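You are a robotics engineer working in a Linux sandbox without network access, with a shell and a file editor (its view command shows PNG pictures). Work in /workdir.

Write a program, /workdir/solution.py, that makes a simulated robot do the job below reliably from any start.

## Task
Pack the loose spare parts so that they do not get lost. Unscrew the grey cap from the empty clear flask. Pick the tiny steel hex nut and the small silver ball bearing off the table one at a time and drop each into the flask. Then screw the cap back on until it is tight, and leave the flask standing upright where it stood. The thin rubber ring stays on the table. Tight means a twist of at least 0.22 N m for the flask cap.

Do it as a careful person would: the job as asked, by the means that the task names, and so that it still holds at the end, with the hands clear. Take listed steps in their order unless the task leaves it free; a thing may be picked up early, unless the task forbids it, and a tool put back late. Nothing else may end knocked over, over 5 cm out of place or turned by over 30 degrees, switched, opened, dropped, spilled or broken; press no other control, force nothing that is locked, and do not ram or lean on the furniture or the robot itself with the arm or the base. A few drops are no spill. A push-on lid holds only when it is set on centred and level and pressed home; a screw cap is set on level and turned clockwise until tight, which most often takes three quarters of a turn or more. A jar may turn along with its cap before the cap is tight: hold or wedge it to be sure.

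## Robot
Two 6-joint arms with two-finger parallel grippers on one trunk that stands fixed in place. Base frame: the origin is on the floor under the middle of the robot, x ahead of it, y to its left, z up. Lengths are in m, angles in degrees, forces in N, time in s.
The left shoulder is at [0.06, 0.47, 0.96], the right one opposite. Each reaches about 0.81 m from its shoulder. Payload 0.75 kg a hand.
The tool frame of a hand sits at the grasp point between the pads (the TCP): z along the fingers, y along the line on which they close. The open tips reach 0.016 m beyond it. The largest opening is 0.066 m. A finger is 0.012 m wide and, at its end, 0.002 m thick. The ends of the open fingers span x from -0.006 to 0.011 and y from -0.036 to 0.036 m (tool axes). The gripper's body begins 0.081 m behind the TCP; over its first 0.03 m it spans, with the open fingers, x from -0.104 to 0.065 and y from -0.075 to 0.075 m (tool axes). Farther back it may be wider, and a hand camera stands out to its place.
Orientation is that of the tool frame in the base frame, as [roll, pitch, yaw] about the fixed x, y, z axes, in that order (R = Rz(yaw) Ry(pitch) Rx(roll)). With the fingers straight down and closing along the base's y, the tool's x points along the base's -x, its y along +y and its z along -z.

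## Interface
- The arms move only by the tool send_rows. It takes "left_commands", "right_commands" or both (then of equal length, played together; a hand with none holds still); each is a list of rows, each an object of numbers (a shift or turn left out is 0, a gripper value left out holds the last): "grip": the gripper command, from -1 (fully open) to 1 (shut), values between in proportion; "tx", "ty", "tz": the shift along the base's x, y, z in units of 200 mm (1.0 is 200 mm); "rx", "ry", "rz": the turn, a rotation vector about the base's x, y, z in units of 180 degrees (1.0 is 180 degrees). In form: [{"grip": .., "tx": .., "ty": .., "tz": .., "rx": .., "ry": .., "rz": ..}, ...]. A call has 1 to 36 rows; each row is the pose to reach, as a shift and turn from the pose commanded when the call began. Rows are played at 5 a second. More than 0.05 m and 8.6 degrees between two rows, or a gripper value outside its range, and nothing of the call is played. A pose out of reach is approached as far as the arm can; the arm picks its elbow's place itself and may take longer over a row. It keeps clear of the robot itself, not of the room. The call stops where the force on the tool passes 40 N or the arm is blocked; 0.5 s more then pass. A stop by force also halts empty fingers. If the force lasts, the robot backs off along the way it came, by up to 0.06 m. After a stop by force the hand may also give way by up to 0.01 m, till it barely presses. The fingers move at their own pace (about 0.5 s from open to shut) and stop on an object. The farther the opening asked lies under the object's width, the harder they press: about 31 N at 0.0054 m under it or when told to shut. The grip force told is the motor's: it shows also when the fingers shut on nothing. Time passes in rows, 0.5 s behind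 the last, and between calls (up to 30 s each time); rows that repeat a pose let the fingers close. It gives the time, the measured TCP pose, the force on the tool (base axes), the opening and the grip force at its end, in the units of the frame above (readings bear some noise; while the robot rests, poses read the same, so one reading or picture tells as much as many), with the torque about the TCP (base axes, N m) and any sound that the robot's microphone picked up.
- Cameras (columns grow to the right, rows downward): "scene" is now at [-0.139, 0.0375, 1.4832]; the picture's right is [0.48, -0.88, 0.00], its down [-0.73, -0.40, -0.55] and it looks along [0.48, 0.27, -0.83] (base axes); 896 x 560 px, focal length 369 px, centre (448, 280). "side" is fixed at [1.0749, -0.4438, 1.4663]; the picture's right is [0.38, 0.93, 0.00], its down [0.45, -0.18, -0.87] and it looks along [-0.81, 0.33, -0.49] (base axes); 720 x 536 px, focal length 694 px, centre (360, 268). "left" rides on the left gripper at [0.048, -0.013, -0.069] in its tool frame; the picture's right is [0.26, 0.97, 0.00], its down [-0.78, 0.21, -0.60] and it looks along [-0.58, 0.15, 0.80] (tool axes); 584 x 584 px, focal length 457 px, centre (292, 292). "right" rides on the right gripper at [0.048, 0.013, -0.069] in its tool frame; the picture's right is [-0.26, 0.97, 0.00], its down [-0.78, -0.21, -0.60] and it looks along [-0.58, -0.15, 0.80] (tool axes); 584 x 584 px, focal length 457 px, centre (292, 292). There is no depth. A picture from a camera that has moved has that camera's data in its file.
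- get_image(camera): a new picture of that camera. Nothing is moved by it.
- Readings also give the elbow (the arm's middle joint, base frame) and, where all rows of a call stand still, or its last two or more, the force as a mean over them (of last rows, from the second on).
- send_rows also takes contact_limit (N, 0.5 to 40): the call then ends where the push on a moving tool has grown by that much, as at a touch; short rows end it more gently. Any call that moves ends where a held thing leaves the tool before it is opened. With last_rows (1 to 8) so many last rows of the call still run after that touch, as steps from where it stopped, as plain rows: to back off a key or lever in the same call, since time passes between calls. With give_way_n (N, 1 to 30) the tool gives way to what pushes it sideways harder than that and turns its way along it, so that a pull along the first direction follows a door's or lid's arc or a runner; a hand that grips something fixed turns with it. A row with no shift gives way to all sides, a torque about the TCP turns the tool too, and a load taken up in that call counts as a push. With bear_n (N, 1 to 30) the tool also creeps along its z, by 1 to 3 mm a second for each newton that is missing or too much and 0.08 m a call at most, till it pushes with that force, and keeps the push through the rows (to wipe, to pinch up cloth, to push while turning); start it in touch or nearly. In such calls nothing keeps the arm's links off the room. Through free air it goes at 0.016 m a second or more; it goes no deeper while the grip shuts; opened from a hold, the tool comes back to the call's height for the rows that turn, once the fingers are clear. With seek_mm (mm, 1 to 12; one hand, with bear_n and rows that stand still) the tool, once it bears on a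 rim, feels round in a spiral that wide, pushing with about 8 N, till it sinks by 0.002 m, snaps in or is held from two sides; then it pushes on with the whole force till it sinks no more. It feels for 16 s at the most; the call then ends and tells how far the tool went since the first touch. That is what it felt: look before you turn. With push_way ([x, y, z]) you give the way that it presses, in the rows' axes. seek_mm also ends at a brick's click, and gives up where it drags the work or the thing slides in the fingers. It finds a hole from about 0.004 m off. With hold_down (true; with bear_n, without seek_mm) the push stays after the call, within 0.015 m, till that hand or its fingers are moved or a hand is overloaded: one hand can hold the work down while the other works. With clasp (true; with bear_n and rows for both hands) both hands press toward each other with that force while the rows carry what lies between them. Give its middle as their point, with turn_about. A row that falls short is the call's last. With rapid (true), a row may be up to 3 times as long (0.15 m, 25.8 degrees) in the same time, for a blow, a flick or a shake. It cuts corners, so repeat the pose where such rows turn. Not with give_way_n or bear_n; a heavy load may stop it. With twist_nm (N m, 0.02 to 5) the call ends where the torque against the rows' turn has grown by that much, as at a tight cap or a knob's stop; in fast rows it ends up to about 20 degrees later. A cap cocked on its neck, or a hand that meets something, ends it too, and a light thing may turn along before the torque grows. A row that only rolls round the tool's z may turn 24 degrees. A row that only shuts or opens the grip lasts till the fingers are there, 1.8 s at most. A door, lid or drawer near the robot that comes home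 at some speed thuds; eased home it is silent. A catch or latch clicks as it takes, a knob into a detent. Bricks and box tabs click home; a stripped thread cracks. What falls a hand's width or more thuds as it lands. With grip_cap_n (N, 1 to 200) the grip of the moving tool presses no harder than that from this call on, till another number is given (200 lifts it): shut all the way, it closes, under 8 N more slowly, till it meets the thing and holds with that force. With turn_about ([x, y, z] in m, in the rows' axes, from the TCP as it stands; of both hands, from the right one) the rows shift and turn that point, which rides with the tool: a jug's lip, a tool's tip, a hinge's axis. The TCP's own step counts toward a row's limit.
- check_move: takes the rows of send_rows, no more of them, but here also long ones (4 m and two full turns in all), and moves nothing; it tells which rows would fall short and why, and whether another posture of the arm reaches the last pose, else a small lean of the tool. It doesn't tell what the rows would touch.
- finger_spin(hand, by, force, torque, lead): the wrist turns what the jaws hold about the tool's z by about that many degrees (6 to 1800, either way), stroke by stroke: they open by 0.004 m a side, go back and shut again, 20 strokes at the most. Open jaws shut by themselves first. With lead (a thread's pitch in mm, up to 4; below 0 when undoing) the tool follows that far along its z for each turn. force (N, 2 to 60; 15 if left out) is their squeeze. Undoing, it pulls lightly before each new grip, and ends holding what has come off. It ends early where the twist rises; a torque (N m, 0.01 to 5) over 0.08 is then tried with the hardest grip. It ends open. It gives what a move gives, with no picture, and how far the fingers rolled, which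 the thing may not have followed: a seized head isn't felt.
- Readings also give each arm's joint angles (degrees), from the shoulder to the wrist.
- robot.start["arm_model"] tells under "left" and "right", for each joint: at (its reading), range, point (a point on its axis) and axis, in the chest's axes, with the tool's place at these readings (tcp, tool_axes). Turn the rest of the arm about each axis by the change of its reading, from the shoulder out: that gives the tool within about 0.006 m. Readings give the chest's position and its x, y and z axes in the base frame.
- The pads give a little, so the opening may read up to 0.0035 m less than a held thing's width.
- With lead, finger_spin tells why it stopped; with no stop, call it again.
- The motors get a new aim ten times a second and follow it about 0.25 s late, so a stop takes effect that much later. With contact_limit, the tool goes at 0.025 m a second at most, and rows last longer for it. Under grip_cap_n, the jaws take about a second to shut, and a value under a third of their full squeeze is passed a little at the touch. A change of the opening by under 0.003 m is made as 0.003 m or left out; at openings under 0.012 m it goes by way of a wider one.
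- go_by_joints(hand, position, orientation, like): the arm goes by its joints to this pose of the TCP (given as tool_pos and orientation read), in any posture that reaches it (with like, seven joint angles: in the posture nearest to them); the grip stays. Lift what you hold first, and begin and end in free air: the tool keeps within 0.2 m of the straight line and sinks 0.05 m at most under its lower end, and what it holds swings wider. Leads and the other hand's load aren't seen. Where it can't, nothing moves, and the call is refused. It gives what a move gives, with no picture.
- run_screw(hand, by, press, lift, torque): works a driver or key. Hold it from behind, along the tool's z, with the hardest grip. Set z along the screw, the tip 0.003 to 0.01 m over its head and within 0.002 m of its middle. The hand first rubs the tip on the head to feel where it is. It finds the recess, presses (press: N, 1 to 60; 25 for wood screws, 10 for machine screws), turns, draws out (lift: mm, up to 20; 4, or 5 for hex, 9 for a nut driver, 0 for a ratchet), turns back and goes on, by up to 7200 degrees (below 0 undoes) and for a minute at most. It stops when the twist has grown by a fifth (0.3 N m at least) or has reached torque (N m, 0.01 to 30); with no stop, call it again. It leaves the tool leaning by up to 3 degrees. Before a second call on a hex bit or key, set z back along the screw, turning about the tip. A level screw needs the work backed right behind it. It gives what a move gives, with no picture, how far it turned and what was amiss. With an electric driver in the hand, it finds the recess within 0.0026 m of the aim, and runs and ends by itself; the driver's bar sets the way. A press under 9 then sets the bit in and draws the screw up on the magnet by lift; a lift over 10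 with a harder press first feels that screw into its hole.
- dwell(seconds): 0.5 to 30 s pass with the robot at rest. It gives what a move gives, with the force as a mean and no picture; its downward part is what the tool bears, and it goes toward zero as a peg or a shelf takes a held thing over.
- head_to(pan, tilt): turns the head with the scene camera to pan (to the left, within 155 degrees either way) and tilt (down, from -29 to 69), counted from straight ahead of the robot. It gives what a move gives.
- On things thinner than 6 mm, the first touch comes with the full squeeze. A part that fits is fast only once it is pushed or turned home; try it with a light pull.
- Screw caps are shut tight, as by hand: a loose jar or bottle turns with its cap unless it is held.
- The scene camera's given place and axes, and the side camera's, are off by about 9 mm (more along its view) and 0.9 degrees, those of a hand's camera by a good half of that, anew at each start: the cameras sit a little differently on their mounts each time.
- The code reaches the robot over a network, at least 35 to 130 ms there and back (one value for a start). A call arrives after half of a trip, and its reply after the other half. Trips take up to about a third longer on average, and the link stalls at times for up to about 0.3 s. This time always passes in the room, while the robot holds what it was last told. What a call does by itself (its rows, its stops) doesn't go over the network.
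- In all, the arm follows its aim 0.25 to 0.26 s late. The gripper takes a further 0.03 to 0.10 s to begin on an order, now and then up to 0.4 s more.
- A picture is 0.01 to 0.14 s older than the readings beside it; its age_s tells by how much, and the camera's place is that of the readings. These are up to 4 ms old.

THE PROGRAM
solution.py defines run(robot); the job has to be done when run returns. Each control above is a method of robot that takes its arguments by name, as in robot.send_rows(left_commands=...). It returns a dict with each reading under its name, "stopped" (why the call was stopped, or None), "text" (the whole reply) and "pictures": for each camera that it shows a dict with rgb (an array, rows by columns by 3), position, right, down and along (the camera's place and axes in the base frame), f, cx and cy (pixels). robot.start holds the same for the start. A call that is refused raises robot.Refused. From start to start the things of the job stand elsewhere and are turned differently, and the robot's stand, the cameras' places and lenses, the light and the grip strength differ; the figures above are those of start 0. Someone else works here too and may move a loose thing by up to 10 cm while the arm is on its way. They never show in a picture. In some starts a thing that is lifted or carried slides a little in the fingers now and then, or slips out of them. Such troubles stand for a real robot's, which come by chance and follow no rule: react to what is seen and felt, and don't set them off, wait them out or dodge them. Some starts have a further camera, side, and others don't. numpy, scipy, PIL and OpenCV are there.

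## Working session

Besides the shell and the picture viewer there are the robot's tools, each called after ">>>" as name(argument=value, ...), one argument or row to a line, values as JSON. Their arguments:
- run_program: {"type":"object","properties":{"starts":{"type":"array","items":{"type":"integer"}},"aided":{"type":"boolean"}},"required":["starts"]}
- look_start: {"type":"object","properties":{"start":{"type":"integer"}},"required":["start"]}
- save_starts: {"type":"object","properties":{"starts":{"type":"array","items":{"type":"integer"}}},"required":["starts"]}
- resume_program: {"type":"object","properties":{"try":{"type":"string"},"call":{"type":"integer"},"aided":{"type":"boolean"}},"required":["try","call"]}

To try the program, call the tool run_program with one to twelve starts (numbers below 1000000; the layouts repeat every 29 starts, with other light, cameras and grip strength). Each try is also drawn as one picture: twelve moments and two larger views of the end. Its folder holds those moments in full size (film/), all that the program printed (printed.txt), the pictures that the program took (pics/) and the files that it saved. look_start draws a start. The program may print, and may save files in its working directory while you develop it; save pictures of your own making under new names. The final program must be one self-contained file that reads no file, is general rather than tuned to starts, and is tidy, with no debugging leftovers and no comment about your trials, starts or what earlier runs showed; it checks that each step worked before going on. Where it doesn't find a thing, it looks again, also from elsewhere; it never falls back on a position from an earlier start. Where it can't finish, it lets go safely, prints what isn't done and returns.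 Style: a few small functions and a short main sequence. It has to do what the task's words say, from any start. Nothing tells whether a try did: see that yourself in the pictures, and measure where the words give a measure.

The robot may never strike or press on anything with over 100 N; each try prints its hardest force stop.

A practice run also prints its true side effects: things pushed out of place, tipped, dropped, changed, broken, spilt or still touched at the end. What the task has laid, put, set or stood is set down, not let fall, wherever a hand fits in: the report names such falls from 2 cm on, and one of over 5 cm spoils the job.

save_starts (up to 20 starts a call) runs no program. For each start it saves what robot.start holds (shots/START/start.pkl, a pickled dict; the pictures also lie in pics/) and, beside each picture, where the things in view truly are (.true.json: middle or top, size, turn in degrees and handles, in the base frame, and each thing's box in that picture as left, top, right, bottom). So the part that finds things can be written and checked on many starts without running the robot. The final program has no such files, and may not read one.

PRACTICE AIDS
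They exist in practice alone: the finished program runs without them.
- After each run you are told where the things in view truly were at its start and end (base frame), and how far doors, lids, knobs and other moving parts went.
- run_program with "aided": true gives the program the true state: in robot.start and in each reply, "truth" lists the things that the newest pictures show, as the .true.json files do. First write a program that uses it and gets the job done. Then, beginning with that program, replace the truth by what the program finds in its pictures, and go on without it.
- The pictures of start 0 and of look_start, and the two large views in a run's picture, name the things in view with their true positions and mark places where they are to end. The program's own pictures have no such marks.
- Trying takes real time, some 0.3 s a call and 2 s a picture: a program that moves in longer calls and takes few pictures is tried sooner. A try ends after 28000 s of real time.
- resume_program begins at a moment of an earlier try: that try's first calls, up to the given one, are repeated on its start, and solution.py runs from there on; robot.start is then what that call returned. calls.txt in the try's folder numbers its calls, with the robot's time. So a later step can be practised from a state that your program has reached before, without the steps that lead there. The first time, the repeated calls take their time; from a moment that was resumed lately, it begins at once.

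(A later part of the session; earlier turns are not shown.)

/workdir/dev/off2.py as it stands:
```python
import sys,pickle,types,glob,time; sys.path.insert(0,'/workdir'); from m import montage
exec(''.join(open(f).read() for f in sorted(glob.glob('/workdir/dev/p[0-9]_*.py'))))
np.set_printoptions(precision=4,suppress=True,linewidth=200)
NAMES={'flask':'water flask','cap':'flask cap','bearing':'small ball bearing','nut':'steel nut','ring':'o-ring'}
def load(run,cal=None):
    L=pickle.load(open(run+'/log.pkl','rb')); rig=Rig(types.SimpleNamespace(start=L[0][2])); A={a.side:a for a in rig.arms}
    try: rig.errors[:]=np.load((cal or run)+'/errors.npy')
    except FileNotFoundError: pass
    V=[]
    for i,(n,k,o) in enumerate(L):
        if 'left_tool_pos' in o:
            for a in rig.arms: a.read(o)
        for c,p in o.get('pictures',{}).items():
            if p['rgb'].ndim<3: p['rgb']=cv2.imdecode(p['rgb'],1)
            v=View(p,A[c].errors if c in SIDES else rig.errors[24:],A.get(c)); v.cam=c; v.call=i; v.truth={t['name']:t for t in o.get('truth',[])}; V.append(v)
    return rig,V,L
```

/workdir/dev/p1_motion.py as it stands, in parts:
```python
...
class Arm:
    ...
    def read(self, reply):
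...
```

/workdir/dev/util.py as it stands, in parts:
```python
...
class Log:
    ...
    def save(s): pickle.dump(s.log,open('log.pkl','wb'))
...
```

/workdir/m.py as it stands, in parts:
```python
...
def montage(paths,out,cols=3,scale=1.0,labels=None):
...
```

>>> run_program(
  starts=[1,2,3,5],
  aided=true,
)

```text
start 1: the program ran to its end; ended at 415 s after 212 calls; force stops 0; side effects: none; picture: runs/016_start1/film.png
truly, at the start (base frame, m): water flask middle [0.361, -0.082, 0.887], turned -31.0 degrees; small ball bearing middle [0.439, 0.104, 0.804], turned -131.0 degrees; steel nut middle [0.474, -0.184, 0.802], turned -97.0 degrees; flask cap middle [0.361, -0.082, 0.959], turned -31.0 degrees; o-ring middle [0.525, -0.3, 0.801], turned -90.0 degrees
truly, at the end (base frame, m): water flask middle [0.362, -0.089, 0.887], turned -72.0 degrees; small ball bearing middle [0.36, -0.084, 0.808], turned 115.0 degrees; steel nut middle [0.365, -0.103, 0.806], turned -108.0 degrees; flask cap middle [0.362, -0.089, 0.959], turned -38.0 degrees; o-ring middle [0.525, -0.3, 0.801], turned -90.0 degrees
the amount asked; the commanded pose is now the measured one
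150   roll True r [ 0.3463 -0.0969  0.9583] w 0.0422 F [2.6 3.9 2.2] tw 0.45 q7 -164
151   tight r [ 0.3462 -0.0967  0.9583] w 0.0422 F [ 1.  -0.3 -0.6] tw -0.51 q7 -163
151 ==withdraw right
152   grip 0.066 r [ 0.3464 -0.0969  0.9583] w 0.0659 F [ 0.5  0.2 -0.9] tw -0.04 q7 -162
153   line [-1.   0.  -2.7] r [ 0.3461 -0.0973  0.9956] w 0.0659 F [-2.  -2.8 -9. ] tw -0.00 q7 -161
154 ==bring_home
154 ==carry left 
155   line [-0.1  0.8  3.8] l [ 0.3508 -0.1099  0.9102] w 0.0399 F [  8.1 -16.4 -12.3] tw 0.02 q7 -3
156   line [2.5 1.8 3.8] l [ 0.3607 -0.0788  0.9114] w 0.0399 F [  9.3 -16.9 -12.5] tw 0.05 q7 -2
157   line [-0.1  0.4  6.1] l [ 0.358  -0.0801  0.8947] w 0.0399 F [-7.  13.1  6.7] tw -0.06 q7 -3
157 !! TROUBLE the flask is not in the left hand
the flask is not in the left hand; looking again
157 ==recover
157 ==withdraw right
158   grip 0.066 r [ 0.277  -0.4582  1.1367] w 0.0659 F [ 4.4 -0.3  0.1] tw -0.00 q7 0
159 ==withdraw left
160   grip 0.066 l [ 0.3586 -0.0809  0.8956] w 0.0659 F [-2.8  5.2  3.3] tw 0.03 q7 -3
161   line [-1.   0.1  4.1] l [ 0.3293 -0.0287  0.9084] w 0.0659 F [  7.1 -12.4 -10. ] tw 0.05 q7 -3
198 search cap [ 0.3484 -0.0552  0.941 ] 0.70 off [-0.6  5.8 -0. ] tilt 0
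198 search ring [ 0.5272 -0.2928  0.8   ] 0.52 off [2.2 7.2 0. ] tilt 0
198 ==bring_home
198 station left [ 0.335 -0.09   0.8  ]
200   pin l flask [ 0.3415 -0.0524  0.7987] 0.41 off [-7.5  8.6 -1.3] tilt 0
201   line [-1.7 -0.9 -1.8] l [ 0.3143 -0.0058  0.8955] w 0.0659 F [-5.3 12.9  6.1] tw 0.06 q7 -3
202   pin l flask [ 0.344  -0.0564  0.7993] 0.47 off [-5.   4.6 -0.7] tilt 0
203   settle [-1.3  0.1 -0.7]
204   line [ 2.   0.6 -1.5] l [ 0.3462 -0.0562  0.8878] w 0.0659 F [-6.4 12.5  7.9] tw 0.05 q7 -3
205   grip 0.000 l [ 0.3465 -0.057   0.8879] w 0.0458 F [-6.8 13.   4.2] tw 0.09 q7 -3
205 ==carry left 
206   line [-0.1 -0.7 -3.4] l [ 0.3464 -0.0577  0.9004] w 0.0458 F [  7.4 -12.5 -14.5] tw 0.03 q7 -3
207   line [0.2 1.2 0.2] l [ 0.3584 -0.0796  0.904 ] w 0.0458 F [-7.  16.5  4.3] tw 0.02 q7 -3
208   line [ 0.5 -2.   3.1] l [ 0.3587 -0.0828  0.888 ] w 0.0458 F [-6.1 14.3  8.6] tw 0.06 q7 -2
209   grip 0.066 l [ 0.3587 -0.0828  0.886 ] w 0.0657 F [-4.6 10.2  7.1] tw 0.05 q7 -3
210   line [-0.2 -2.   2. ] l [ 0.3304 -0.0326  0.8971] w 0.0657 F [  7.  -14.  -10.7] tw -0.04 q7 -3
211   pin l flask [ 0.3591 -0.0868  0.8013] 0.48 off [-2.9  2.2  1.3] tilt 0
The job is done.
212 end; sim time 414.7 cpu 29

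start 2: the program ran to its end; ended at 739 s after 386 calls; force stops 1, the hardest at 40 N; side effects: none; picture: runs/016_start2/film.png
truly, at the start (base frame, m): water flask middle [0.486, 0.02, 0.887], turned -140.0 degrees; small ball bearing middle [0.422, 0.181, 0.804], turned -90.0 degrees; steel nut middle [0.616, -0.118, 0.802], turned 68.0 degrees; flask cap middle [0.486, 0.02, 0.959], turned -140.0 degrees
truly, at the end (base frame, m): water flask middle [0.484, 0.022, 0.887], turned -140.0 degrees; small ball bearing middle [0.481, 0.028, 0.808], turned -117.0 degrees; steel nut middle [0.625, -0.099, 0.797], turned 178.0 degrees
 q7 -161
358   pin r cap [ 0.3571 -0.1096  0.985 ] 0.67 off [ 3.1  4.4 -4. ] tilt 0
358   pin r cap [ 0.3588 -0.109   0.9838] 0.22 off [ 4.8  5.  -5.2] tilt 0
358   held [-0.5 -0.9 22.8] lean 1.0
359   pin r flask [ 0.3569 -0.1098  0.7951] 0.36 off [ 3.9  5.2 -4.9] tilt 0
360   line [ 0.3  1.  -2.1] r [ 0.3584 -0.1092  0.9948] w 0.0417 F [-2.3 -2.3  2. ] tw -0.01 q7 -161
362   settle [ 0.2 -0.6  2.3]
363   line [ 0.3 -0.1  1.1] r [ 0.3584 -0.1102  0.984 ] w 0.0417 F [2.6 3.4 6. ] tw -0.01 q7 -161
364   line [0.4 0.2 1.7] r [ 0.3585 -0.1099  0.9636] w 0.0417 F [ 7.2  9.3 15.3] tw 0.00 q7 -161
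365   grip 0.066 r [ 0.3587 -0.1101  0.9603] w 0.0655 F [-3.9 -3.7  2.7] tw 0.03 q7 -161
366   line [ 0.4 -1.  -0.6] r [ 0.3598 -0.1107  0.9997] w 0.0655 F [-0.4  0.4 -9.4] tw 0.04 q7 -161
368   pin r cap [ 0.3577 -0.1099  0.9405] 0.77 off [ 3.7  4.1 -3.5] tilt 1
369   line [ 0.6  1.2 -0.1] r [ 0.3583 -0.1087  1.0034] w 0.0655 F [2.2 2.3 5.6] tw -0.00 q7 -160
370   pin r cap [ 0.3579 -0.11    0.941 ] 0.75 off [ 3.9  4.  -3. ] tilt 0
370   settle [ 0.4  1.3 -0.6]
371   line [0.4 0.1 0.1] r [ 0.3582 -0.1099  0.9661] w 0.0655 F [1.9 2.2 5.2] tw -0.03 q7 -160
371   settle [0.4 0.1 0.1]
372   grip 0.000 r [ 0.3582 -0.11    0.9659] w 0.0417 F [-0.9  0.7  6.8] tw 0.08 q7 -160
373   line [0.2 0.1 3. ] r [ 0.3584 -0.1099  0.9659] w 0.0417 F [ 0.4  3.3 13.3] tw 0.05 q7 -161
375   STOP stopped in row 36 (right hand): the torque grew by the amount asked; the commanded pose is now the measured one
375   roll True r [ 0.3575 -0.1108  0.9625] w 0.0417 F [2.9 4.5 4.3] tw 0.33 q7 111
376   tight r [ 0.3574 -0.1108  0.9626] w 0.0417 F [3.5 2.9 3.5] tw -0.64 q7 112
376 ==withdraw right
377   grip 0.066 r [ 0.3575 -0.1108  0.9624] w 0.0655 F [4.2 5.3 3.5] tw 0.02 q7 112
378   line [-0.4 -1.6 -3.6] r [ 0.3571 -0.1124  0.9988] w 0.0655 F [-0.6  0.1 -8.3] tw -0.05 q7 114
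379 ==bring_home
379 ==carry left 
380   line [0.1 0.5 0.6] l [ 0.3585 -0.1097  0.9003] w 0.0441 F [  7.9 -12.6 -11.6] tw 0.08 q7 -1
381   line [0.2 1.5 4. ] l [0.4876 0.0303 0.9073] w 0.0441 F [ 13.8 -12.5 -10.5] tw 0.07 q7 -0
382   line [-0.4  1.7  4.4] l [0.4869 0.0305 0.8888] w 0.0441 F [-9.7 10.9  5.5] tw 0.03 q7 -0
383   grip 0.066 l [0.4877 0.0294 0.8913] w 0.0659 F [-8.7  8.5  6.5] tw 0.07 q7 0
384   line [ 1.4 -1.6  4.6] l [0.4478 0.0705 0.9045] w 0.0659 F [ 10.3 -10.9  -9.9] tw -0.04 q7 1
385   pin l flask [0.4864 0.0306 0.7979] 0.42 off [ 2.4  8.6 -2.1] tilt 0
Not done: pack the nut
386 end; sim time 739.4 cpu 84

start 3: the program ran to its end; ended at 797 s after 412 calls; force stops 0; side effects: none; picture: runs/016_start3/film.png
truly, at the start (base frame, m): water flask middle [0.305, 0.009, 0.887], turned 33.0 degrees; small ball bearing middle [0.321, 0.111, 0.804], turned -81.0 degrees; steel nut middle [0.419, -0.213, 0.802], turned 40.0 degrees; flask cap middle [0.305, 0.009, 0.959], turned 33.0 degrees; o-ring middle [0.486, -0.25, 0.801], turned -90.0 degrees
truly, at the end (base frame, m): water flask middle [0.305, 0.011, 0.887], turned 34.0 degrees; small ball bearing middle [0.392, 0.151, 0.804], turned -73.0 degrees; steel nut middle [0.302, 0.009, 0.806], turned 93.0 degrees
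155
386   pin r cap [ 0.3399 -0.096   0.9856] 0.72 off [-1.1 -1.  -1.4] tilt 0
386   pin r cap [ 0.3404 -0.0959  0.9846] 0.34 off [-0.6 -0.9 -2.4] tilt 0
386   held [ 0.8 -0.6 21. ] lean -0.0
387   pin r flask [ 0.3407 -0.0973  0.7975] 0.42 off [-1.3 -1.3 -2.5] tilt 0
388   line [-0.6 -0.  -0.3] r [ 0.3397 -0.0982  0.9972] w 0.0425 F [12.6 16.6  4.6] tw -0.04 q7 -155
388   settle [-0.6 -0.   0.7]
389   line [ 0.8 -0.2 -1.4] r [ 0.3411 -0.0985  0.9821] w 0.0425 F [1.1 2.3 6.3] tw -0.01 q7 -154
390   line [1.9 0.2 0.9] r [ 0.3422 -0.098   0.9634] w 0.0425 F [ 2.9  4.7 13.5] tw -0.00 q7 -154
391   grip 0.066 r [ 0.3425 -0.0978  0.9609] w 0.0660 F [1.1 2.2 6. ] tw -0.01 q7 -154
392   line [-1.3 -1.3 -6.7] r [ 0.3413 -0.0991  0.9942] w 0.0660 F [-0.4 -0.5 -8. ] tw -0.01 q7 -154
394   pin r cap [ 0.3417 -0.0975  0.942 ] 0.77 off [-1.3 -1.5 -2. ] tilt 0
395   line [0.3 1.3 1.6] r [ 0.3419 -0.0961  1.0066] w 0.0660 F [0.6 2.9 7. ] tw 0.07 q7 -154
396   pin r cap [ 0.342  -0.0976  0.9425] 0.75 off [-1.  -1.6 -1.5] tilt 0
396   settle [-0.   1.4  1. ]
397   line [ 0.3 -0.6 -1.3] r [ 0.3422 -0.0982  0.9663] w 0.0660 F [1.6 2.5 6.4] tw -0.03 q7 -154
397   settle [ 0.3 -0.6 -1.3]
398   grip 0.000 r [ 0.3421 -0.0983  0.9658] w 0.0425 F [-0.9 -0.8  5.7] tw -0.04 q7 -154
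399   line [0.3 0.2 2.9] r [ 0.3424 -0.0981  0.9657] w 0.0425 F [ 7.7  8.5 17.8] tw -0.02 q7 -155
401   STOP stopped in row 34 (right hand): the torque grew by the amount asked; the commanded pose is now the measured one
401   roll True r [ 0.342  -0.0988  0.9627] w 0.0423 F [2.3 2.7 3.2] tw 0.19 q7 111
402   tight r [ 0.3419 -0.0989  0.9628] w 0.0423 F [3.8 4.4 5. ] tw -0.46 q7 113
402 ==withdraw right
403   grip 0.066 r [ 0.3418 -0.0989  0.9626] w 0.0660 F [3.5 3.5 2.5] tw -0.02 q7 114
404   line [-0.5 -1.1 -3.9] r [ 0.3412 -0.0999  0.9987] w 0.0660 F [-0.3 -0.1 -8.9] tw 0.04 q7 115
405 ==bring_home
405 ==carry left 
406   line [-0.2  1.2  2.6] l [ 0.3402 -0.0976  0.9083] w 0.0440 F [  6.8 -11.2 -12. ] tw -0.01 q7 1
407   line [2.3 1.4 5.3] l [0.3065 0.0098 0.9132] w 0.0440 F [  4.9 -11.5 -10.7] tw -0.01 q7 2
408   line [1.2 1.4 5.6] l [0.3054 0.0098 0.8946] w 0.0440 F [-4.2  7.9  7.4] tw -0.08 q7 1
409   grip 0.066 l [0.3058 0.009  0.8965] w 0.0660 F [-2.   6.5  6.8] tw 0.04 q7 1
410   line [0.6 0.3 3.3] l [0.2782 0.0616 0.9083] w 0.0660 F [  6.8  -7.6 -10.6] tw 0.03 q7 1
411   pin l flask [0.3048 0.009  0.7989] 0.46 off [-0.2 -2.  -1.1] tilt 0
Not done: pack the bearing
412 end; sim time 797.2 cpu 73

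start 5: the program ran to its end; ended at 760 s after 391 calls; force stops 0; side effects: none; picture: runs/016_start5/film.png
truly, at the start (base frame, m): water flask middle [0.604, -0.107, 0.887], turned -172.0 degrees; small ball bearing middle [0.512, 0.113, 0.804], turned -37.0 degrees; steel nut middle [0.659, -0.201, 0.802], turned 126.0 degrees; flask cap middle [0.604, -0.107, 0.959], turned -172.0 degrees
truly, at the end (base frame, m): water flask middle [0.604, -0.112, 0.887], turned -175.0 degrees; small ball bearing middle [0.601, -0.117, 0.818], turned 73.0 degrees; steel nut middle [0.437, -0.217, 0.802], turned 168.0 degrees
  4.8] tw 0.05 q7 163
364   pin l cap [0.3967 0.1418 0.9862] 0.64 off [-0.3  5.8 -0.8] tilt 1
364   pin l cap [0.3971 0.1413 0.9852] 0.33 off [ 0.1  5.3 -1.8] tilt 1
364   held [-0.5  0.3 21.4] lean 0.6
365   pin l flask [0.3941 0.1437 0.799 ] 0.31 off [ 1.1  4.7 -1. ] tilt 0
366   line [-0.5  0.7 -0.5] l [0.3942 0.1439 0.9989] w 0.0425 F [ 17.5 -17.1   4.1] tw 0.03 q7 163
367   settle [-0.3  0.2  1.4]
368   line [ 0.2 -0.  -0.3] l [0.3949 0.1432 0.9852] w 0.0425 F [ 2.4 -0.8  6.1] tw -0.05 q7 164
369   line [ 0.3 -0.   0.4] l [0.395  0.1431 0.9648] w 0.0425 F [ 2.2 -2.5 10.8] tw -0.00 q7 163
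370   grip 0.066 l [0.3957 0.1436 0.9634] w 0.0659 F [ 1.9 -1.7  5.8] tw 0.01 q7 163
371   line [-0.2  0.5 -4.4] l [0.3957 0.1436 0.999 ] w 0.0659 F [-0.4  1.  -8.6] tw 0.05 q7 163
373   pin l cap [0.3936 0.1447 0.9423] 0.75 off [ 0.6  5.7 -1.7] tilt 0
374   line [ 0.1 -0.1 -1.8] l [0.3936 0.1445 1.0035] w 0.0659 F [ 17.6 -15.4   4.5] tw 0.01 q7 163
375   pin l cap [0.3936 0.1446 0.9428] 0.67 off [ 0.6  5.6 -1.2] tilt 0
375   settle [ 0.1 -0.  -2.3]
376   line [ 0.2  0.2 -0. ] l [0.3938 0.1447 0.9677] w 0.0659 F [ 1.7 -2.4  6.2] tw -0.02 q7 164
376   settle [ 0.2  0.2 -0. ]
377   grip 0.000 l [0.394  0.1442 0.9668] w 0.0421 F [ 9.2 -9.1 13.7] tw 0.01 q7 164
378   line [ 0.4 -0.3  2.8] l [0.3944 0.1439 0.9666] w 0.0421 F [ 1.2 -2.1 12.4] tw 0.05 q7 164
380   STOP stopped in row 36 (left hand): the torque grew by the amount asked; the commanded pose is now the measured one
380   roll True l [0.3932 0.1438 0.9642] w 0.0421 F [ 2.6 -2.1  2.1] tw 0.27 q7 -108
381   tight l [0.3932 0.1438 0.9642] w 0.0421 F [-3.6  2.2 -2. ] tw -0.69 q7 -108
381 ==withdraw left
382   grip 0.066 l [0.3932 0.1438 0.9643] w 0.0659 F [-2.9  1.8 -2.4] tw -0.06 q7 -111
383   line [-0.4  0.1 -3.1] l [0.3928 0.1443 1.0012] w 0.0659 F [-0.5 -0.2 -8.1] tw 0.03 q7 -111
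384 ==bring_home
384 ==carry right 
385   line [0.8 0.8 2.8] r [0.3981 0.1456 0.91  ] w 0.0437 F [  7.2  12.5 -11.6] tw -0.02 q7 1
386   line [-1.   1.2  4.3] r [ 0.6091 -0.1021  0.9138] w 0.0437 F [-12.   -6.6   4.4] tw 0.06 q7 1
387   line [ 2.3 -1.3  0.8] r [ 0.6124 -0.1047  0.8912] w 0.0437 F [-13.1  -8.5   5. ] tw -0.07 q7 2
388   grip 0.066 r [ 0.6136 -0.1055  0.8924] w 0.0655 F [-7.1 -5.5  4.8] tw -0.03 q7 2
389   line [2.  1.6 8.4] r [ 0.5661 -0.1365  0.91  ] w 0.0655 F [13.6  8.2 -9.7] tw -0.04 q7 2
390   pin r flask [ 0.6085 -0.109   0.7998] 0.49 off [ 4.5  3.  -0.2] tilt 0
Not done: pack the nut
391 end; sim time 759.5 cpu 84
```

```bash
cd /workdir && cat > brief.sh <<'E'
#!/bin/sh
for r in "$@"; do echo "#### $r"; grep -E "TROUBLE|search|change|heard|STOP|==(open|pack|close|bring)|tight|Not done|job is|Error|Traceback|end;" runs/$r/printed.txt | grep -v "torque grew" | cut -c1-170; done
E
chmod +x brief.sh; ./brief.sh 016_start1 016_start2 016_start3 016_start5
```

```text
#### 016_start1
40 search cap [ 0.3592 -0.078   0.941 ] 0.75 off [-1.8  4.  -0. ] tilt 0
40 search bearing [0.4348 0.108  0.8   ] 0.68 off [-4.2  4.   0. ] tilt 0
40 search nut [ 0.472  -0.1776  0.8   ] 0.28 off [-2.   6.4  0. ] tilt 0
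40 search ring [ 0.526  -0.2928  0.8   ] 0.48 off [1.  7.2 0. ] tilt 0
40 ==open_flask
64   STOP stopped in row 11 (right hand): the force on the tool changed by as much as was asked; the commanded pose now lies on the row's line, as far along as the tool g
70 ==pack nut
84    heard: thud
86   change 0.461
87 ==pack bearing
104    heard: thud
106   change 0.577
107 ==close_flask
151   tight r [ 0.3462 -0.0967  0.9583] w 0.0422 F [ 1.  -0.3 -0.6] tw -0.51 q7 -163
154 ==bring_home
157 !! TROUBLE the flask is not in the left hand
198 search cap [ 0.3484 -0.0552  0.941 ] 0.70 off [-0.6  5.8 -0. ] tilt 0
198 search ring [ 0.5272 -0.2928  0.8   ] 0.52 off [2.2 7.2 0. ] tilt 0
198 ==bring_home
The job is done.
212 end; sim time 414.7 cpu 29
#### 016_start2
40 search cap [0.484  0.0264 0.941 ] 0.71 off [-2.   6.4 -0. ] tilt 0
40 search bearing [0.418  0.1872 0.8   ] 0.55 off [-4.   6.2  0. ] tilt 0
40 search nut [ 0.6148 -0.108   0.8   ] 0.22 off [-1.2 10.   0. ] tilt 0
40 search ring [ 0.5812 -0.228   0.8   ] 0.48 off [1.2 8.  0. ] tilt 0
40 ==open_flask
71 ==pack nut
77 !! TROUBLE the nut is not in the right hand
118 search cap [ 0.8356 -0.2964  0.941 ] 0.24 off [440.6 -27.4 141. ] tilt 0
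118 search flask [ 0.352  -0.1068  0.8   ] 0.32 off [-0.   9.2  0. ] tilt 0
118 search cap [ 0.3988 -0.264   0.8   ] 0.79 off [3.8 5.  0. ] tilt 0
118 search bearing [0.4192 0.1896 0.8   ] 0.57 off [-2.8  8.6  0. ] tilt 0
118 search nut [ 0.616  -0.1116  0.8   ] 0.07 off [-5.   2.4  5. ] tilt 1
118 search ring [ 0.58   -0.2292  0.8   ] 0.44 off [-0.   6.8  0. ] tilt 0
118 ==pack nut
118 !! TROUBLE the nut was not found
158 search cap [0.6976 0.3924 0.941 ] 0.22 off [302.6 661.4 141. ] tilt 0
158 search flask [ 0.3532 -0.1116  0.8   ] 0.59 off [1.2 4.4 0. ] tilt 0
158 search cap [ 0.3976 -0.2628  0.8   ] 0.77 off [2.6 6.2 0. ] tilt 0
158 search bearing [0.4192 0.1872 0.8   ] 0.64 off [-2.8  6.2  0. ] tilt 0
158 search nut [0.4288 0.0912 0.8   ] 0.05 off [-187.2  200.2    5. ] tilt 1
158 search ring [ 0.5812 -0.228   0.8   ] 0.49 off [1.2 8.  0. ] tilt 0
158 ==pack nut
158 !! TROUBLE the nut was not found
198 search cap [ 0.3172 -0.102   0.941 ] 0.38 off [-77.8 167.  141. ] tilt 0
198 search flask [ 0.3532 -0.1128  0.8   ] 0.55 off [1.2 3.2 0. ] tilt 0
198 search cap [ 0.3988 -0.264   0.8   ] 0.79 off [3.8 5.  0. ] tilt 0
198 search bearing [0.418  0.1872 0.8   ] 0.55 off [-4.   6.2  0. ] tilt 0
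198 search nut [ 0.5368 -0.228   0.8   ] 0.04 off [ -77.2 -123.     5. ] tilt 3
198 search ring [ 0.5812 -0.228   0.8   ] 0.48 off [1.2 8.  0. ] tilt 0
198 ==pack nut
198 !! TROUBLE the nut was not found
238 search cap [0.5452 0.3936 0.941 ] 0.22 off [150.2 662.6 141. ] tilt 0
238 search flask [ 0.352 -0.108  0.8  ] 0.40 off [-0.  8.  0.] tilt 0
238 search cap [ 0.3988 -0.2652  0.8   ] 0.79 off [3.8 3.8 0. ] tilt 0
238 search bearing [0.4192 0.1896 0.8   ] 0.58 off [-2.8  8.6  0. ] tilt 0
238 search nut [ 0.6136 -0.102   0.8   ] 0.06 off [-4.4  2.   5. ] tilt 1
238 search ring [ 0.58   -0.2292  0.8   ] 0.46 off [-0.   6.8  0. ] tilt 0
238 ==pack nut
238 !! TROUBLE the nut was not found
278 search cap [0.6916 0.3912 0.941 ] 0.22 off [296.6 660.2 141. ] tilt 0
278 search flask [ 0.3532 -0.1116  0.8   ] 0.60 off [1.2 4.4 0. ] tilt 0
278 search cap [ 0.3988 -0.2628  0.8   ] 0.77 off [3.8 6.2 0. ] tilt 0
278 search bearing [0.4192 0.1872 0.8   ] 0.65 off [-2.8  6.2  0. ] tilt 0
278 search nut [ 0.622  -0.0936  0.8   ] 0.08 off [-3.   4.4  6. ] tilt 5
278 search ring [ 0.5812 -0.228   0.8   ] 0.48 off [1.2 8.  0. ] tilt 0
278 ==pack bearing
293    heard: thud
295   change 0.535
296   STOP stopped in row 4 (left hand): the force on the tool passed its limit at 40 N (the readings are from after the stop); the commanded pose is now the measured one
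296 !! TROUBLE the left arm was stopped in row 4 (left hand): the force on the tool passed its limit at 40 N (the readings are from after the stop); the commanded pose is
336 search cap [ 0.3148 -0.1008  0.941 ] 0.35 off [-80.2 168.2 141. ] tilt 0
336 search flask [ 0.352  -0.1092  0.8   ] 0.56 off [-0.   4.8  0. ] tilt 0
336 search cap [ 0.3988 -0.264   0.8   ] 0.79 off [3.8 5.  0. ] tilt 0
336 search bearing [ 0.3544 -0.102   0.8   ] 0.70 off [ 2.4  5.  -4. ] tilt 0
336 search nut [ 0.6172 -0.0864  0.8   ] 0.04 off [-1.8 20.6  5. ] tilt 2
336 search ring [ 0.5812 -0.228   0.8   ] 0.49 off [1.2 8.  0. ] tilt 0
336 ==pack bearing
336 ==close_flask
376   tight r [ 0.3574 -0.1108  0.9626] w 0.0417 F [3.5 2.9 3.5] tw -0.64 q7 112
379 ==bring_home
Not done: pack the nut
386 end; sim time 739.4 cpu 84
#### 016_start3
40 search cap [0.304  0.0084 0.941 ] 0.75 off [-1.  -0.6 -0. ] tilt 0
40 search bearing [0.3196 0.1116 0.8   ] 0.65 off [-1.4  0.6  0. ] tilt 0
40 search nut [ 0.4156 -0.216   0.8   ] 0.33 off [-3.4 -3.   0. ] tilt 0
40 search ring [ 0.4828 -0.252   0.8   ] 0.45 off [-3.2 -2.   0. ] tilt 0
40 ==open_flask
67   STOP stopped in row 12 (right hand): the force on the tool changed by as much as was asked; the commanded pose now lies on the row's line, as far along as the tool g
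73 ==pack nut
91    heard: thud
93   change 0.424
94 ==pack bearing
104 !! TROUBLE the flask is not where it was
147 search cap [0.5032 0.24   0.941 ] 0.25 off [167.2 559.  141. ] tilt 0
147 search flask [ 0.3364 -0.0972  0.8   ] 0.62 off [-2.6 -1.2  0. ] tilt 0
147 search cap [ 0.3352 -0.3204  0.8   ] 0.79 off [-0.8 -1.4  0. ] tilt 0
147 search bearing [0.3892 0.1512 0.8   ] 0.63 off [-0.8 -0.8  0. ] tilt 0
147 search ring [ 0.484 -0.252  0.8  ] 0.49 off [-2. -2.  0.] tilt 0
147 ==pack bearing
158 !! TROUBLE the flask is not where it was
160   STOP stopped in row 12 (left hand): the force on the tool changed by as much as was asked; the commanded pose now lies on the row's line, as far along as the tool g
201 search cap [ 0.7288 -0.384   0.941 ] 0.20 off [392.8 -65.  141. ] tilt 0
201 search flask [ 0.3352 -0.0996  0.8   ] 0.53 off [-3.8 -3.6  0. ] tilt 0
201 search cap [ 0.334  -0.3192  0.8   ] 0.74 off [-2.  -0.2  0. ] tilt 0
201 search bearing [0.388  0.1512 0.8   ] 0.65 off [-1.   0.2  0. ] tilt 0
201 search ring [ 0.4828 -0.252   0.8   ] 0.40 off [-3.2 -2.   0. ] tilt 0
201 ==pack bearing
210 !! TROUBLE the flask is not where it was
212   STOP stopped in row 13 (left hand): the force on the tool changed by as much as was asked; the commanded pose now lies on the row's line, as far along as the tool g
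253 search cap [0.586  0.3468 0.941 ] 0.25 off [250.  665.8 141. ] tilt 0
253 search flask [ 0.334  -0.0936  0.8   ] 0.50 off [-5.   2.4  0. ] tilt 0
253 search cap [ 0.334  -0.3204  0.8   ] 0.79 off [-2.  -1.4  0. ] tilt 0
253 search bearing [0.3904 0.15   0.8   ] 0.55 off [-0.6  0.   0. ] tilt 0
253 search ring [ 0.4828 -0.252   0.8   ] 0.40 off [-3.2 -2.   0. ] tilt 0
253 ==pack bearing
264 !! TROUBLE the flask is not where it was
307 search cap [0.7744 0.054  0.941 ] 0.25 off [438.4 373.  141. ] tilt 0
307 search flask [ 0.3364 -0.0972  0.8   ] 0.62 off [-2.6 -1.2  0. ] tilt 0
307 search cap [ 0.3352 -0.3204  0.8   ] 0.79 off [-0.8 -1.4  0. ] tilt 0
307 search bearing [0.3916 0.15   0.8   ] 0.65 off [-0.4 -1.   0. ] tilt 0
307 search ring [ 0.4828 -0.252   0.8   ] 0.49 off [-3.2 -2.   0. ] tilt 0
307 ==pack bearing
319 !! TROUBLE the flask is not where it was
321   STOP stopped in row 13 (left hand): the force on the tool changed by as much as was asked; the commanded pose now lies on the row's line, as far along as the tool g
362 search cap [0.58  0.336 0.941] 0.20 off [244. 655. 141.] tilt 0
362 search flask [ 0.3364 -0.0972  0.8   ] 0.58 off [-2.6 -1.2  0. ] tilt 0
362 search cap [ 0.334  -0.3192  0.8   ] 0.75 off [-2.  -0.2  0. ] tilt 0
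362 search bearing [0.3916 0.15   0.8   ] 0.66 off [-0.4 -1.   0. ] tilt 0
362 search ring [ 0.484 -0.252  0.8  ] 0.39 off [-2. -2.  0.] tilt 0
362 ==close_flask
402   tight r [ 0.3419 -0.0989  0.9628] w 0.0423 F [3.8 4.4 5. ] tw -0.46 q7 113
405 ==bring_home
Not done: pack the bearing
412 end; sim time 797.2 cpu 73
#### 016_start5
40 search cap [ 0.6076 -0.1044  0.941 ] 0.81 off [ 3.6  2.6 -0. ] tilt 0
40 search bearing [0.5128 0.1164 0.8   ] 0.70 off [0.8 3.4 0. ] tilt 0
40 search nut [ 0.6592 -0.1968  0.8   ] 0.27 off [0.2 4.2 0. ] tilt 0
40 search ring [ 0.6796 -0.2964  0.8   ] 0.39 off [2.6 3.6 0. ] tilt 0
40 ==open_flask
63   STOP stopped in row 12 (left hand): the force on the tool changed by as much as was asked; the commanded pose now lies on the row's line, as far along as the tool go
69 ==pack nut
78 !! TROUBLE the flask is not where it was
121 search cap [0.676  0.2436 0.941 ] 0.23 off [216.  -34.4 141. ] tilt 0
121 search flask [0.388 0.138 0.8  ] 0.49 off [-1. -0.  0.] tilt 0
121 search cap [0.46  0.282 0.8  ] 0.79 off [0. 4. 0.] tilt 0
121 search bearing [0.5128 0.1164 0.8   ] 0.60 off [0.8 3.4 0. ] tilt 0
121 search nut [ 0.4408 -0.2136  0.8   ] 0.31 off [2.8 0.4 0. ] tilt 0
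121 search ring [ 0.6808 -0.2964  0.8   ] 0.36 off [3.8 3.6 0. ] tilt 0
121 ==pack nut
132 !! TROUBLE the flask is not where it was
136   STOP stopped in row 12 (right hand): the force on the tool changed by as much as was asked; the commanded pose now lies on the row's line, as far along as the tool 
175 search cap [0.3664 0.1104 0.941 ] 0.21 off [ -93.6 -167.6  141. ] tilt 0
175 search flask [0.3892 0.1404 0.8   ] 0.64 off [0.2 2.4 0. ] tilt 0
175 search cap [0.46  0.282 0.8  ] 0.78 off [0. 4. 0.] tilt 0
175 search bearing [0.5128 0.1164 0.8   ] 0.66 off [0.8 3.4 0. ] tilt 0
175 search nut [ 0.4408 -0.216   0.8   ] 0.25 off [3.8 1.  0. ] tilt 0
175 search ring [ 0.6796 -0.2964  0.8   ] 0.34 off [2.6 3.6 0. ] tilt 0
175 ==pack nut
184 !! TROUBLE the flask is not where it was
227 search cap [0.5656 0.384  0.941 ] 0.20 off [105.6 106.  141. ] tilt 0
227 search flask [0.3904 0.144  0.8   ] 0.50 off [1.4 6.  0. ] tilt 0
227 search cap [0.46   0.2832 0.8   ] 0.79 off [0.  5.2 0. ] tilt 0
227 search bearing [0.5128 0.1164 0.8   ] 0.68 off [0.8 3.4 0. ] tilt 0
227 search nut [ 0.4444 -0.2136  0.8   ] 0.32 off [3.4 1.4 0. ] tilt 0
227 search ring [ 0.6808 -0.2964  0.8   ] 0.39 off [3.8 3.6 0. ] tilt 0
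227 ==pack nut
231 !! TROUBLE the nut is not where it was
272 search cap [0.6748 0.2448 0.941 ] 0.23 off [214.8 -33.2 141. ] tilt 0
272 search flask [0.3892 0.1368 0.8   ] 0.43 off [ 0.2 -1.2  0. ] tilt 0
272 search cap [0.46  0.282 0.8  ] 0.79 off [0. 4. 0.] tilt 0
272 search bearing [0.5128 0.1164 0.8   ] 0.61 off [0.8 3.4 0. ] tilt 0
272 search nut [ 0.4636 -0.1632  0.8   ] 0.25 off [2.6 2.8 0. ] tilt 0
272 search ring [ 0.6808 -0.2964  0.8   ] 0.36 off [3.8 3.6 0. ] tilt 0
272 ==pack nut
284 !! TROUBLE the flask is not where it was
327 search cap [0.37   0.1152 0.941 ] 0.23 off [ -90.  -162.8  141. ] tilt 0
327 search flask [0.3892 0.1404 0.8   ] 0.65 off [0.2 2.4 0. ] tilt 0
327 search cap [0.46  0.282 0.8  ] 0.79 off [0. 4. 0.] tilt 0
327 search bearing [0.5128 0.1164 0.8   ] 0.65 off [0.8 3.4 0. ] tilt 0
327 search nut [ 0.4408 -0.2148  0.8   ] 0.26 off [3.8 2.2 0. ] tilt 0
327 search ring [ 0.6796 -0.2964  0.8   ] 0.32 off [2.6 3.6 0. ] tilt 0
327 ==pack bearing
342    heard: thud
344   change 0.891
345 ==close_flask
381   tight l [0.3932 0.1438 0.9642] w 0.0421 F [-3.6  2.2 -2. ] tw -0.69 q7 -108
384 ==bring_home
Not done: pack the nut
391 end; sim time 759.5 cpu 84
```

```bash
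cd /workdir && sed -n '/^71 ==pack nut/,/^78/p' runs/016_start2/printed.txt | cut -c1-200; echo; sed -n '/^278 ==pack bearing/,/^298/p' runs/016_start2/printed.txt | cut -c1-200; echo; sed -n '/^73 ==pack nut/,/^107/p' runs/016_start3/printed.txt | cut -c1-200; echo;  sed -n '/^69 ==pack nut/,/^82/p' runs/016_start5/printed.txt | cut -c1-200; sed -n '/^121 ==pack nut/,/^137/p' runs/016_start5/printed.txt | cut -c1-200
cat > dev/pics.py <<'E'
# python3 dev/pics.py out cols scale run:call,call ...
exec(open('/workdir/dev/off2.py').read())
from PIL import Image
import os
fs=[]
for a in sys.argv[4:]:
    r,cs=a.split(':'); L=pickle.load(open(f'/workdir/runs/{r}/log.pkl','rb'))
    for c in map(int,cs.split(',')):
        for p in L[c][2].get('pictures',{}).values():
            f=f'/workdir/v/{r[:3]}s{r.split("start")[1]}c{c}.png'; Image.fromarray(cv2.imdecode(p['rgb'],1)).save(f); fs.append(f)
montage(fs,sys.argv[1],int(sys.argv[2]),float(sys.argv[3]))
E
```

```text
71 ==pack nut
71 plan nut right [30.  0.]
73   pin r nut [ 0.6165 -0.1121  0.7992] 0.41 off [ 0.5  5.9 -0.8] tilt 0
74   line [-0.8  1.1 -0.8] r [ 0.6033 -0.119   0.835 ] w 0.0296 F [-20.6 -12.5   2.1] tw 0.01 q7 -0
75   pin r nut [ 0.6161 -0.1119  0.7984] 0.48 off [ 0.1  6.1 -1.6] tilt 0
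75   settle [-0.4  0.9  0.1]
76   line [-0.9 -1.8  2.1] r [ 0.6133 -0.1149  0.8154] w 0.0296 F [-22.8 -12.5   6.9] tw -0.05 q7 -1
77   grip 0.000 r [ 0.6155 -0.1151  0.8152] w 0.0000 F [-18.5 -11.5   5.4] tw -0.09 q7 -1
77 !! TROUBLE the nut is not in the right hand
the nut is not in the right hand; looking again
77 ==recover
77 ==withdraw left
78   grip 0.066 l [0.2739 0.4816 1.1453] w 0.0655 F [ 4.5 -0.5  0. ] tw -0.02 q7 0

278 ==pack bearing
278 plan bearing left [0. 0.]
280   pin l bearing [0.4203 0.1881 0.7982] 0.74 off [-1.7  7.1 -1.8] tilt 0
281   line [ 1.9 -2.7 -0.3] l [0.4266 0.182  0.8379] w 0.0476 F [ 3.1 -4.3  5.8] tw -0.04 q7 0
282   pin l bearing [0.4207 0.1877 0.7964] 0.66 off [-1.3  6.7 -3.6] tilt 0
283   settle [ 0.5 -0.1 -0.9]
284   line [-0.9  0.8  1.9] l [0.4242 0.1851 0.8132] w 0.0476 F [ 5.7 -3.7 19.3] tw 0.19 q7 -1
285   grip 0.000 l [0.4223 0.1806 0.8132] w 0.0265 F [ 6.8 -7.9 17. ] tw 0.13 q7 -1
286   line [ 0.4  5.1 -8.8] l [0.4228 0.1858 0.8344] w 0.0265 F [-2.4  1.9 -9.7] tw -0.02 q7 0
286 plan bearing left [30.  0.]
288   pin l flask [ 0.3563 -0.111   0.7991] 0.33 off [ 4.3  5.  -0.9] tilt 0
289   line [-0.2  0.4 -1.8] l [ 0.3534 -0.1053  1.005 ] w 0.0265 F [-15.   27.7  -9.3] tw 0.03 q7 -1
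291   pin l flask [ 0.3564 -0.1114  0.7956] 0.56 off [ 4.4  4.6 -4.4] tilt 0
292   settle [ 0.4 -0.2 -1.6]
293    heard: thud
293   grip 0.048 l [ 0.3553 -0.1087  0.996 ] w 0.0476 F [-8.3 15.4 -3.7] tw -0.01 q7 -1
294   line [ 0.5  1.  -0.3] l [ 0.3559 -0.1076  1.0258] w 0.0655 F [-16.2  31.3 -12.5] tw -0.04 q7 -0
295   change 0.535
296   STOP stopped in row 4 (left hand): the force on the tool passed its limit at 40 N (the readings are from after the stop); the commanded pose is now the measured one
296 !! TROUBLE the left arm was stopped in row 4 (left hand): the force on the tool passed its limit at 40 N (the readings are from after the stop); the commanded pose is now the measured one
the left arm was stopped in row 4 (left hand): the force on the tool passed its limit at 40 N (the readings are from after the stop); the commanded pose is now the measured one; looking again
296 ==recover
296 ==withdraw left
297   grip 0.066 l [ 0.3561 -0.1038  1.0454] w 0.0655 F [-15.1  28.3 -11.2] tw 0.03 q7 -0
298 ==withdraw right

73 ==pack nut
73 plan nut right [  0. -30.]
75   pin r nut [ 0.4185 -0.2153  0.7996] 0.54 off [-0.5 -2.3 -0.4] tilt 0
76   line [ 2.  -2.1 -2. ] r [ 0.426  -0.2169  0.8366] w 0.0300 F [2.3 2.1 5.3] tw 0.10 q7 35
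77   pin r nut [ 0.4177 -0.2153  0.8002] 0.48 off [-1.3 -2.3  0.2] tilt 0
80   settle [-0.5  0.2  0.9]
81   line [-1.5  1.9  0.7] r [ 0.4217 -0.2129  0.8149] w 0.0297 F [ 1.7  1.6 11.4] tw -0.02 q7 36
82   grip 0.000 r [ 0.4213 -0.2113  0.8148] w 0.0105 F [-4.4 -2.8  9.3] tw 0.06 q7 36
83   line [ 0.4 -0.  -2.2] r [ 0.4217 -0.2113  0.8427] w 0.0105 F [-0.2 -1.1 -8.7] tw -0.02 q7 36
83 plan nut right [0. 0.]
85   pin r flask [ 0.3389 -0.097   0.796 ] 0.82 off [-0.1 -1.  -4. ] tilt 0
86   line [-1.7  0.3  0.3] r [ 0.3396 -0.0935  0.995 ] w 0.0105 F [2.5 4.7 6.1] tw 0.06 q7 5
88   pin r flask [ 0.3362 -0.0992  0.7985] 0.38 off [-2.8 -3.2 -1.5] tilt 0
90   settle [-0.1 -0.2 -1.2]
91    heard: thud
91   grip 0.030 r [ 0.3384 -0.0965  0.991 ] w 0.0305 F [ 9.6 13.9  0.6] tw -0.01 q7 5
92   line [0.1 0.1 2.2] r [ 0.3385 -0.0964  1.0232] w 0.0660 F [-2.5 -2.9 -8.1] tw -0.02 q7 6
93   change 0.424
94 ==pack bearing
94 plan bearing left [0. 0.]
96   pin l bearing [0.3196 0.1115 0.7991] 0.70 off [-1.4  0.5 -0.9] tilt 0
97   line [ 2.1 -1.3 -0.1] l [0.3249 0.1057 0.839 ] w 0.0480 F [ 1.3 -2.2  5.7] tw 0.03 q7 1
98   pin l bearing [0.32   0.1114 0.7981] 0.61 off [-1.   0.4 -1.9] tilt 0
99   settle [ 0.9  0.  -0.5]
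100   line [0.1 0.3 3.5] l [0.3233 0.1072 0.8166] w 0.0478 F [-3.2  7.3 12. ] tw 0.14 q7 1
101   grip 0.000 l [0.3224 0.1064 0.8166] w 0.0265 F [-0.2  3.3 15.4] tw 0.09 q7 1
102   line [-0.8  0.2 -2.7] l [0.3215 0.1066 0.8439] w 0.0265 F [-0.7  0.3 -8.7] tw 0.03 q7 2
102 plan bearing left [30.  0.]
104   pin l flask [ 0.3447 -0.1082  0.7998] 0.04 off [  5.7 -12.2  -0.2] tilt 0
104 !! TROUBLE the flask is not where it was
the flask is not where it was; looking again
104 ==recover
104 ==put_down left
104 plan bearing left [0. 0.]
106   line [-0.5  1.8  2.8] l [0.3933 0.1481 0.8169] w 0.0265 F [-6.4  6.3  7.2] tw -0.03 q7 1
106 ==withdraw left
107   grip 0.048 l [0.3897 0.1435 0.8166] w 0.0480 F [-3.4  0.2 10. ] tw -0.14 q7 2

69 ==pack nut
69 plan nut right [30.  0.]
71   pin r nut [ 0.6642 -0.1982  0.7991] 0.44 off [ 5.2  2.8 -0.9] tilt 0
72   line [-3.8  0.1 -0.2] r [ 0.6471 -0.2042  0.8355] w 0.0300 F [-21.1  -7.5   1.7] tw -0.01 q7 1
73   pin r nut [ 0.6616 -0.1986  0.8002] 0.48 off [2.6 2.4 0.2] tilt 0
73   settle [-1.1  0.5 -1.2]
74   line [1.2 0.5 3.2] r [ 0.6607 -0.199   0.8182] w 0.0300 F [-24.3  -9.2   3.5] tw 0.02 q7 2
75   grip 0.000 r [ 0.6611 -0.199   0.8183] w 0.0101 F [-15.5  -5.5   3.2] tw 0.01 q7 1
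76   line [ 2.5 -0.3  2.4] r [ 0.6635 -0.1993  0.8507] w 0.0101 F [-1.1 -0.2 -8.9] tw 0.05 q7 2
76 plan nut right [50.  0.]
78   pin r flask [0.3972 0.148  0.7998] 0.06 off [ 8.2 10.  -0.2] tilt 0
78 !! TROUBLE the flask is not where it was
the flask is not where it was; looking again
78 ==recover
78 ==withdraw left
79   grip 0.066 l [0.2696 0.48   1.1366] w 0.0659 F [2.7 0.1 0.6] tw -0.03 q7 -0
80 ==put_down right
80 plan nut right [30.  0.]
82   line [0.9 0.4 4.5] r [ 0.4404 -0.2149  0.8187] w 0.0101 F [-3.1 -2.8  9.6] tw 0.08 q7 3
121 ==pack nut
121 plan nut right [0. 0.]
123   pin r nut [ 0.443  -0.2126  0.7992] 0.38 off [ 5.   1.4 -0.8] tilt 0
124   line [-1.6  2.8  0.3] r [ 0.446  -0.2067  0.8385] w 0.0300 F [3.6 1.2 6.8] tw 0.01 q7 2
125   pin r nut [ 0.4425 -0.2128  0.7994] 0.51 off [ 4.5  1.2 -0.6] tilt 0
127   settle [ 0.6 -0.2 -1.5]
128   line [ 1.4 -0.2  3. ] r [ 0.4485 -0.2099  0.8164] w 0.0300 F [ 3.2  1.5 12.7] tw -0.06 q7 1
129   grip 0.000 r [ 0.4476 -0.208   0.8161] w 0.0101 F [ 6.1  5.1 13.3] tw 0.01 q7 1
130   line [ 1.5 -2.4 -2.9] r [ 0.4491 -0.2104  0.8432] w 0.0101 F [ 0.1 -0.5 -9.2] tw 0.03 q7 1
130 plan nut right [40.  0.]
132   pin r flask [0.3952 0.1474 0.8002] 0.06 off [6.2 9.4 0.2] tilt 0
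132 !! TROUBLE the flask is not where it was
the flask is not where it was; looking again
132 ==recover
132 ==withdraw left
133   grip 0.066 l [0.2712 0.4803 1.1371] w 0.0659 F [ 1.9 -0.4  0.9] tw -0.03 q7 0
134 ==put_down right
134 plan nut right [0. 0.]
136   STOP stopped in row 12 (right hand): the force on the tool changed by as much as was asked; the commanded pose now lies on the row's line, as far along as the tool got
136   line [ 1.5 -1.   2.7] r [ 0.4473 -0.2121  0.8163] w 0.0101 F [3.9 3.2 1.8] tw -0.03 q7 2
136 ==withdraw right
137   grip 0.030 r [ 0.4481 -0.2135  0.8162] w 0.0300 F [5.1 2.6 1.2] tw -0.01 q7 1
```

```bash
cd /workdir && python3 dev/pics.py v/a.png 4 0.75 016_start2:73,75,288,291 016_start3:88,104 016_start5:78,132
```

```text
(no output)
```

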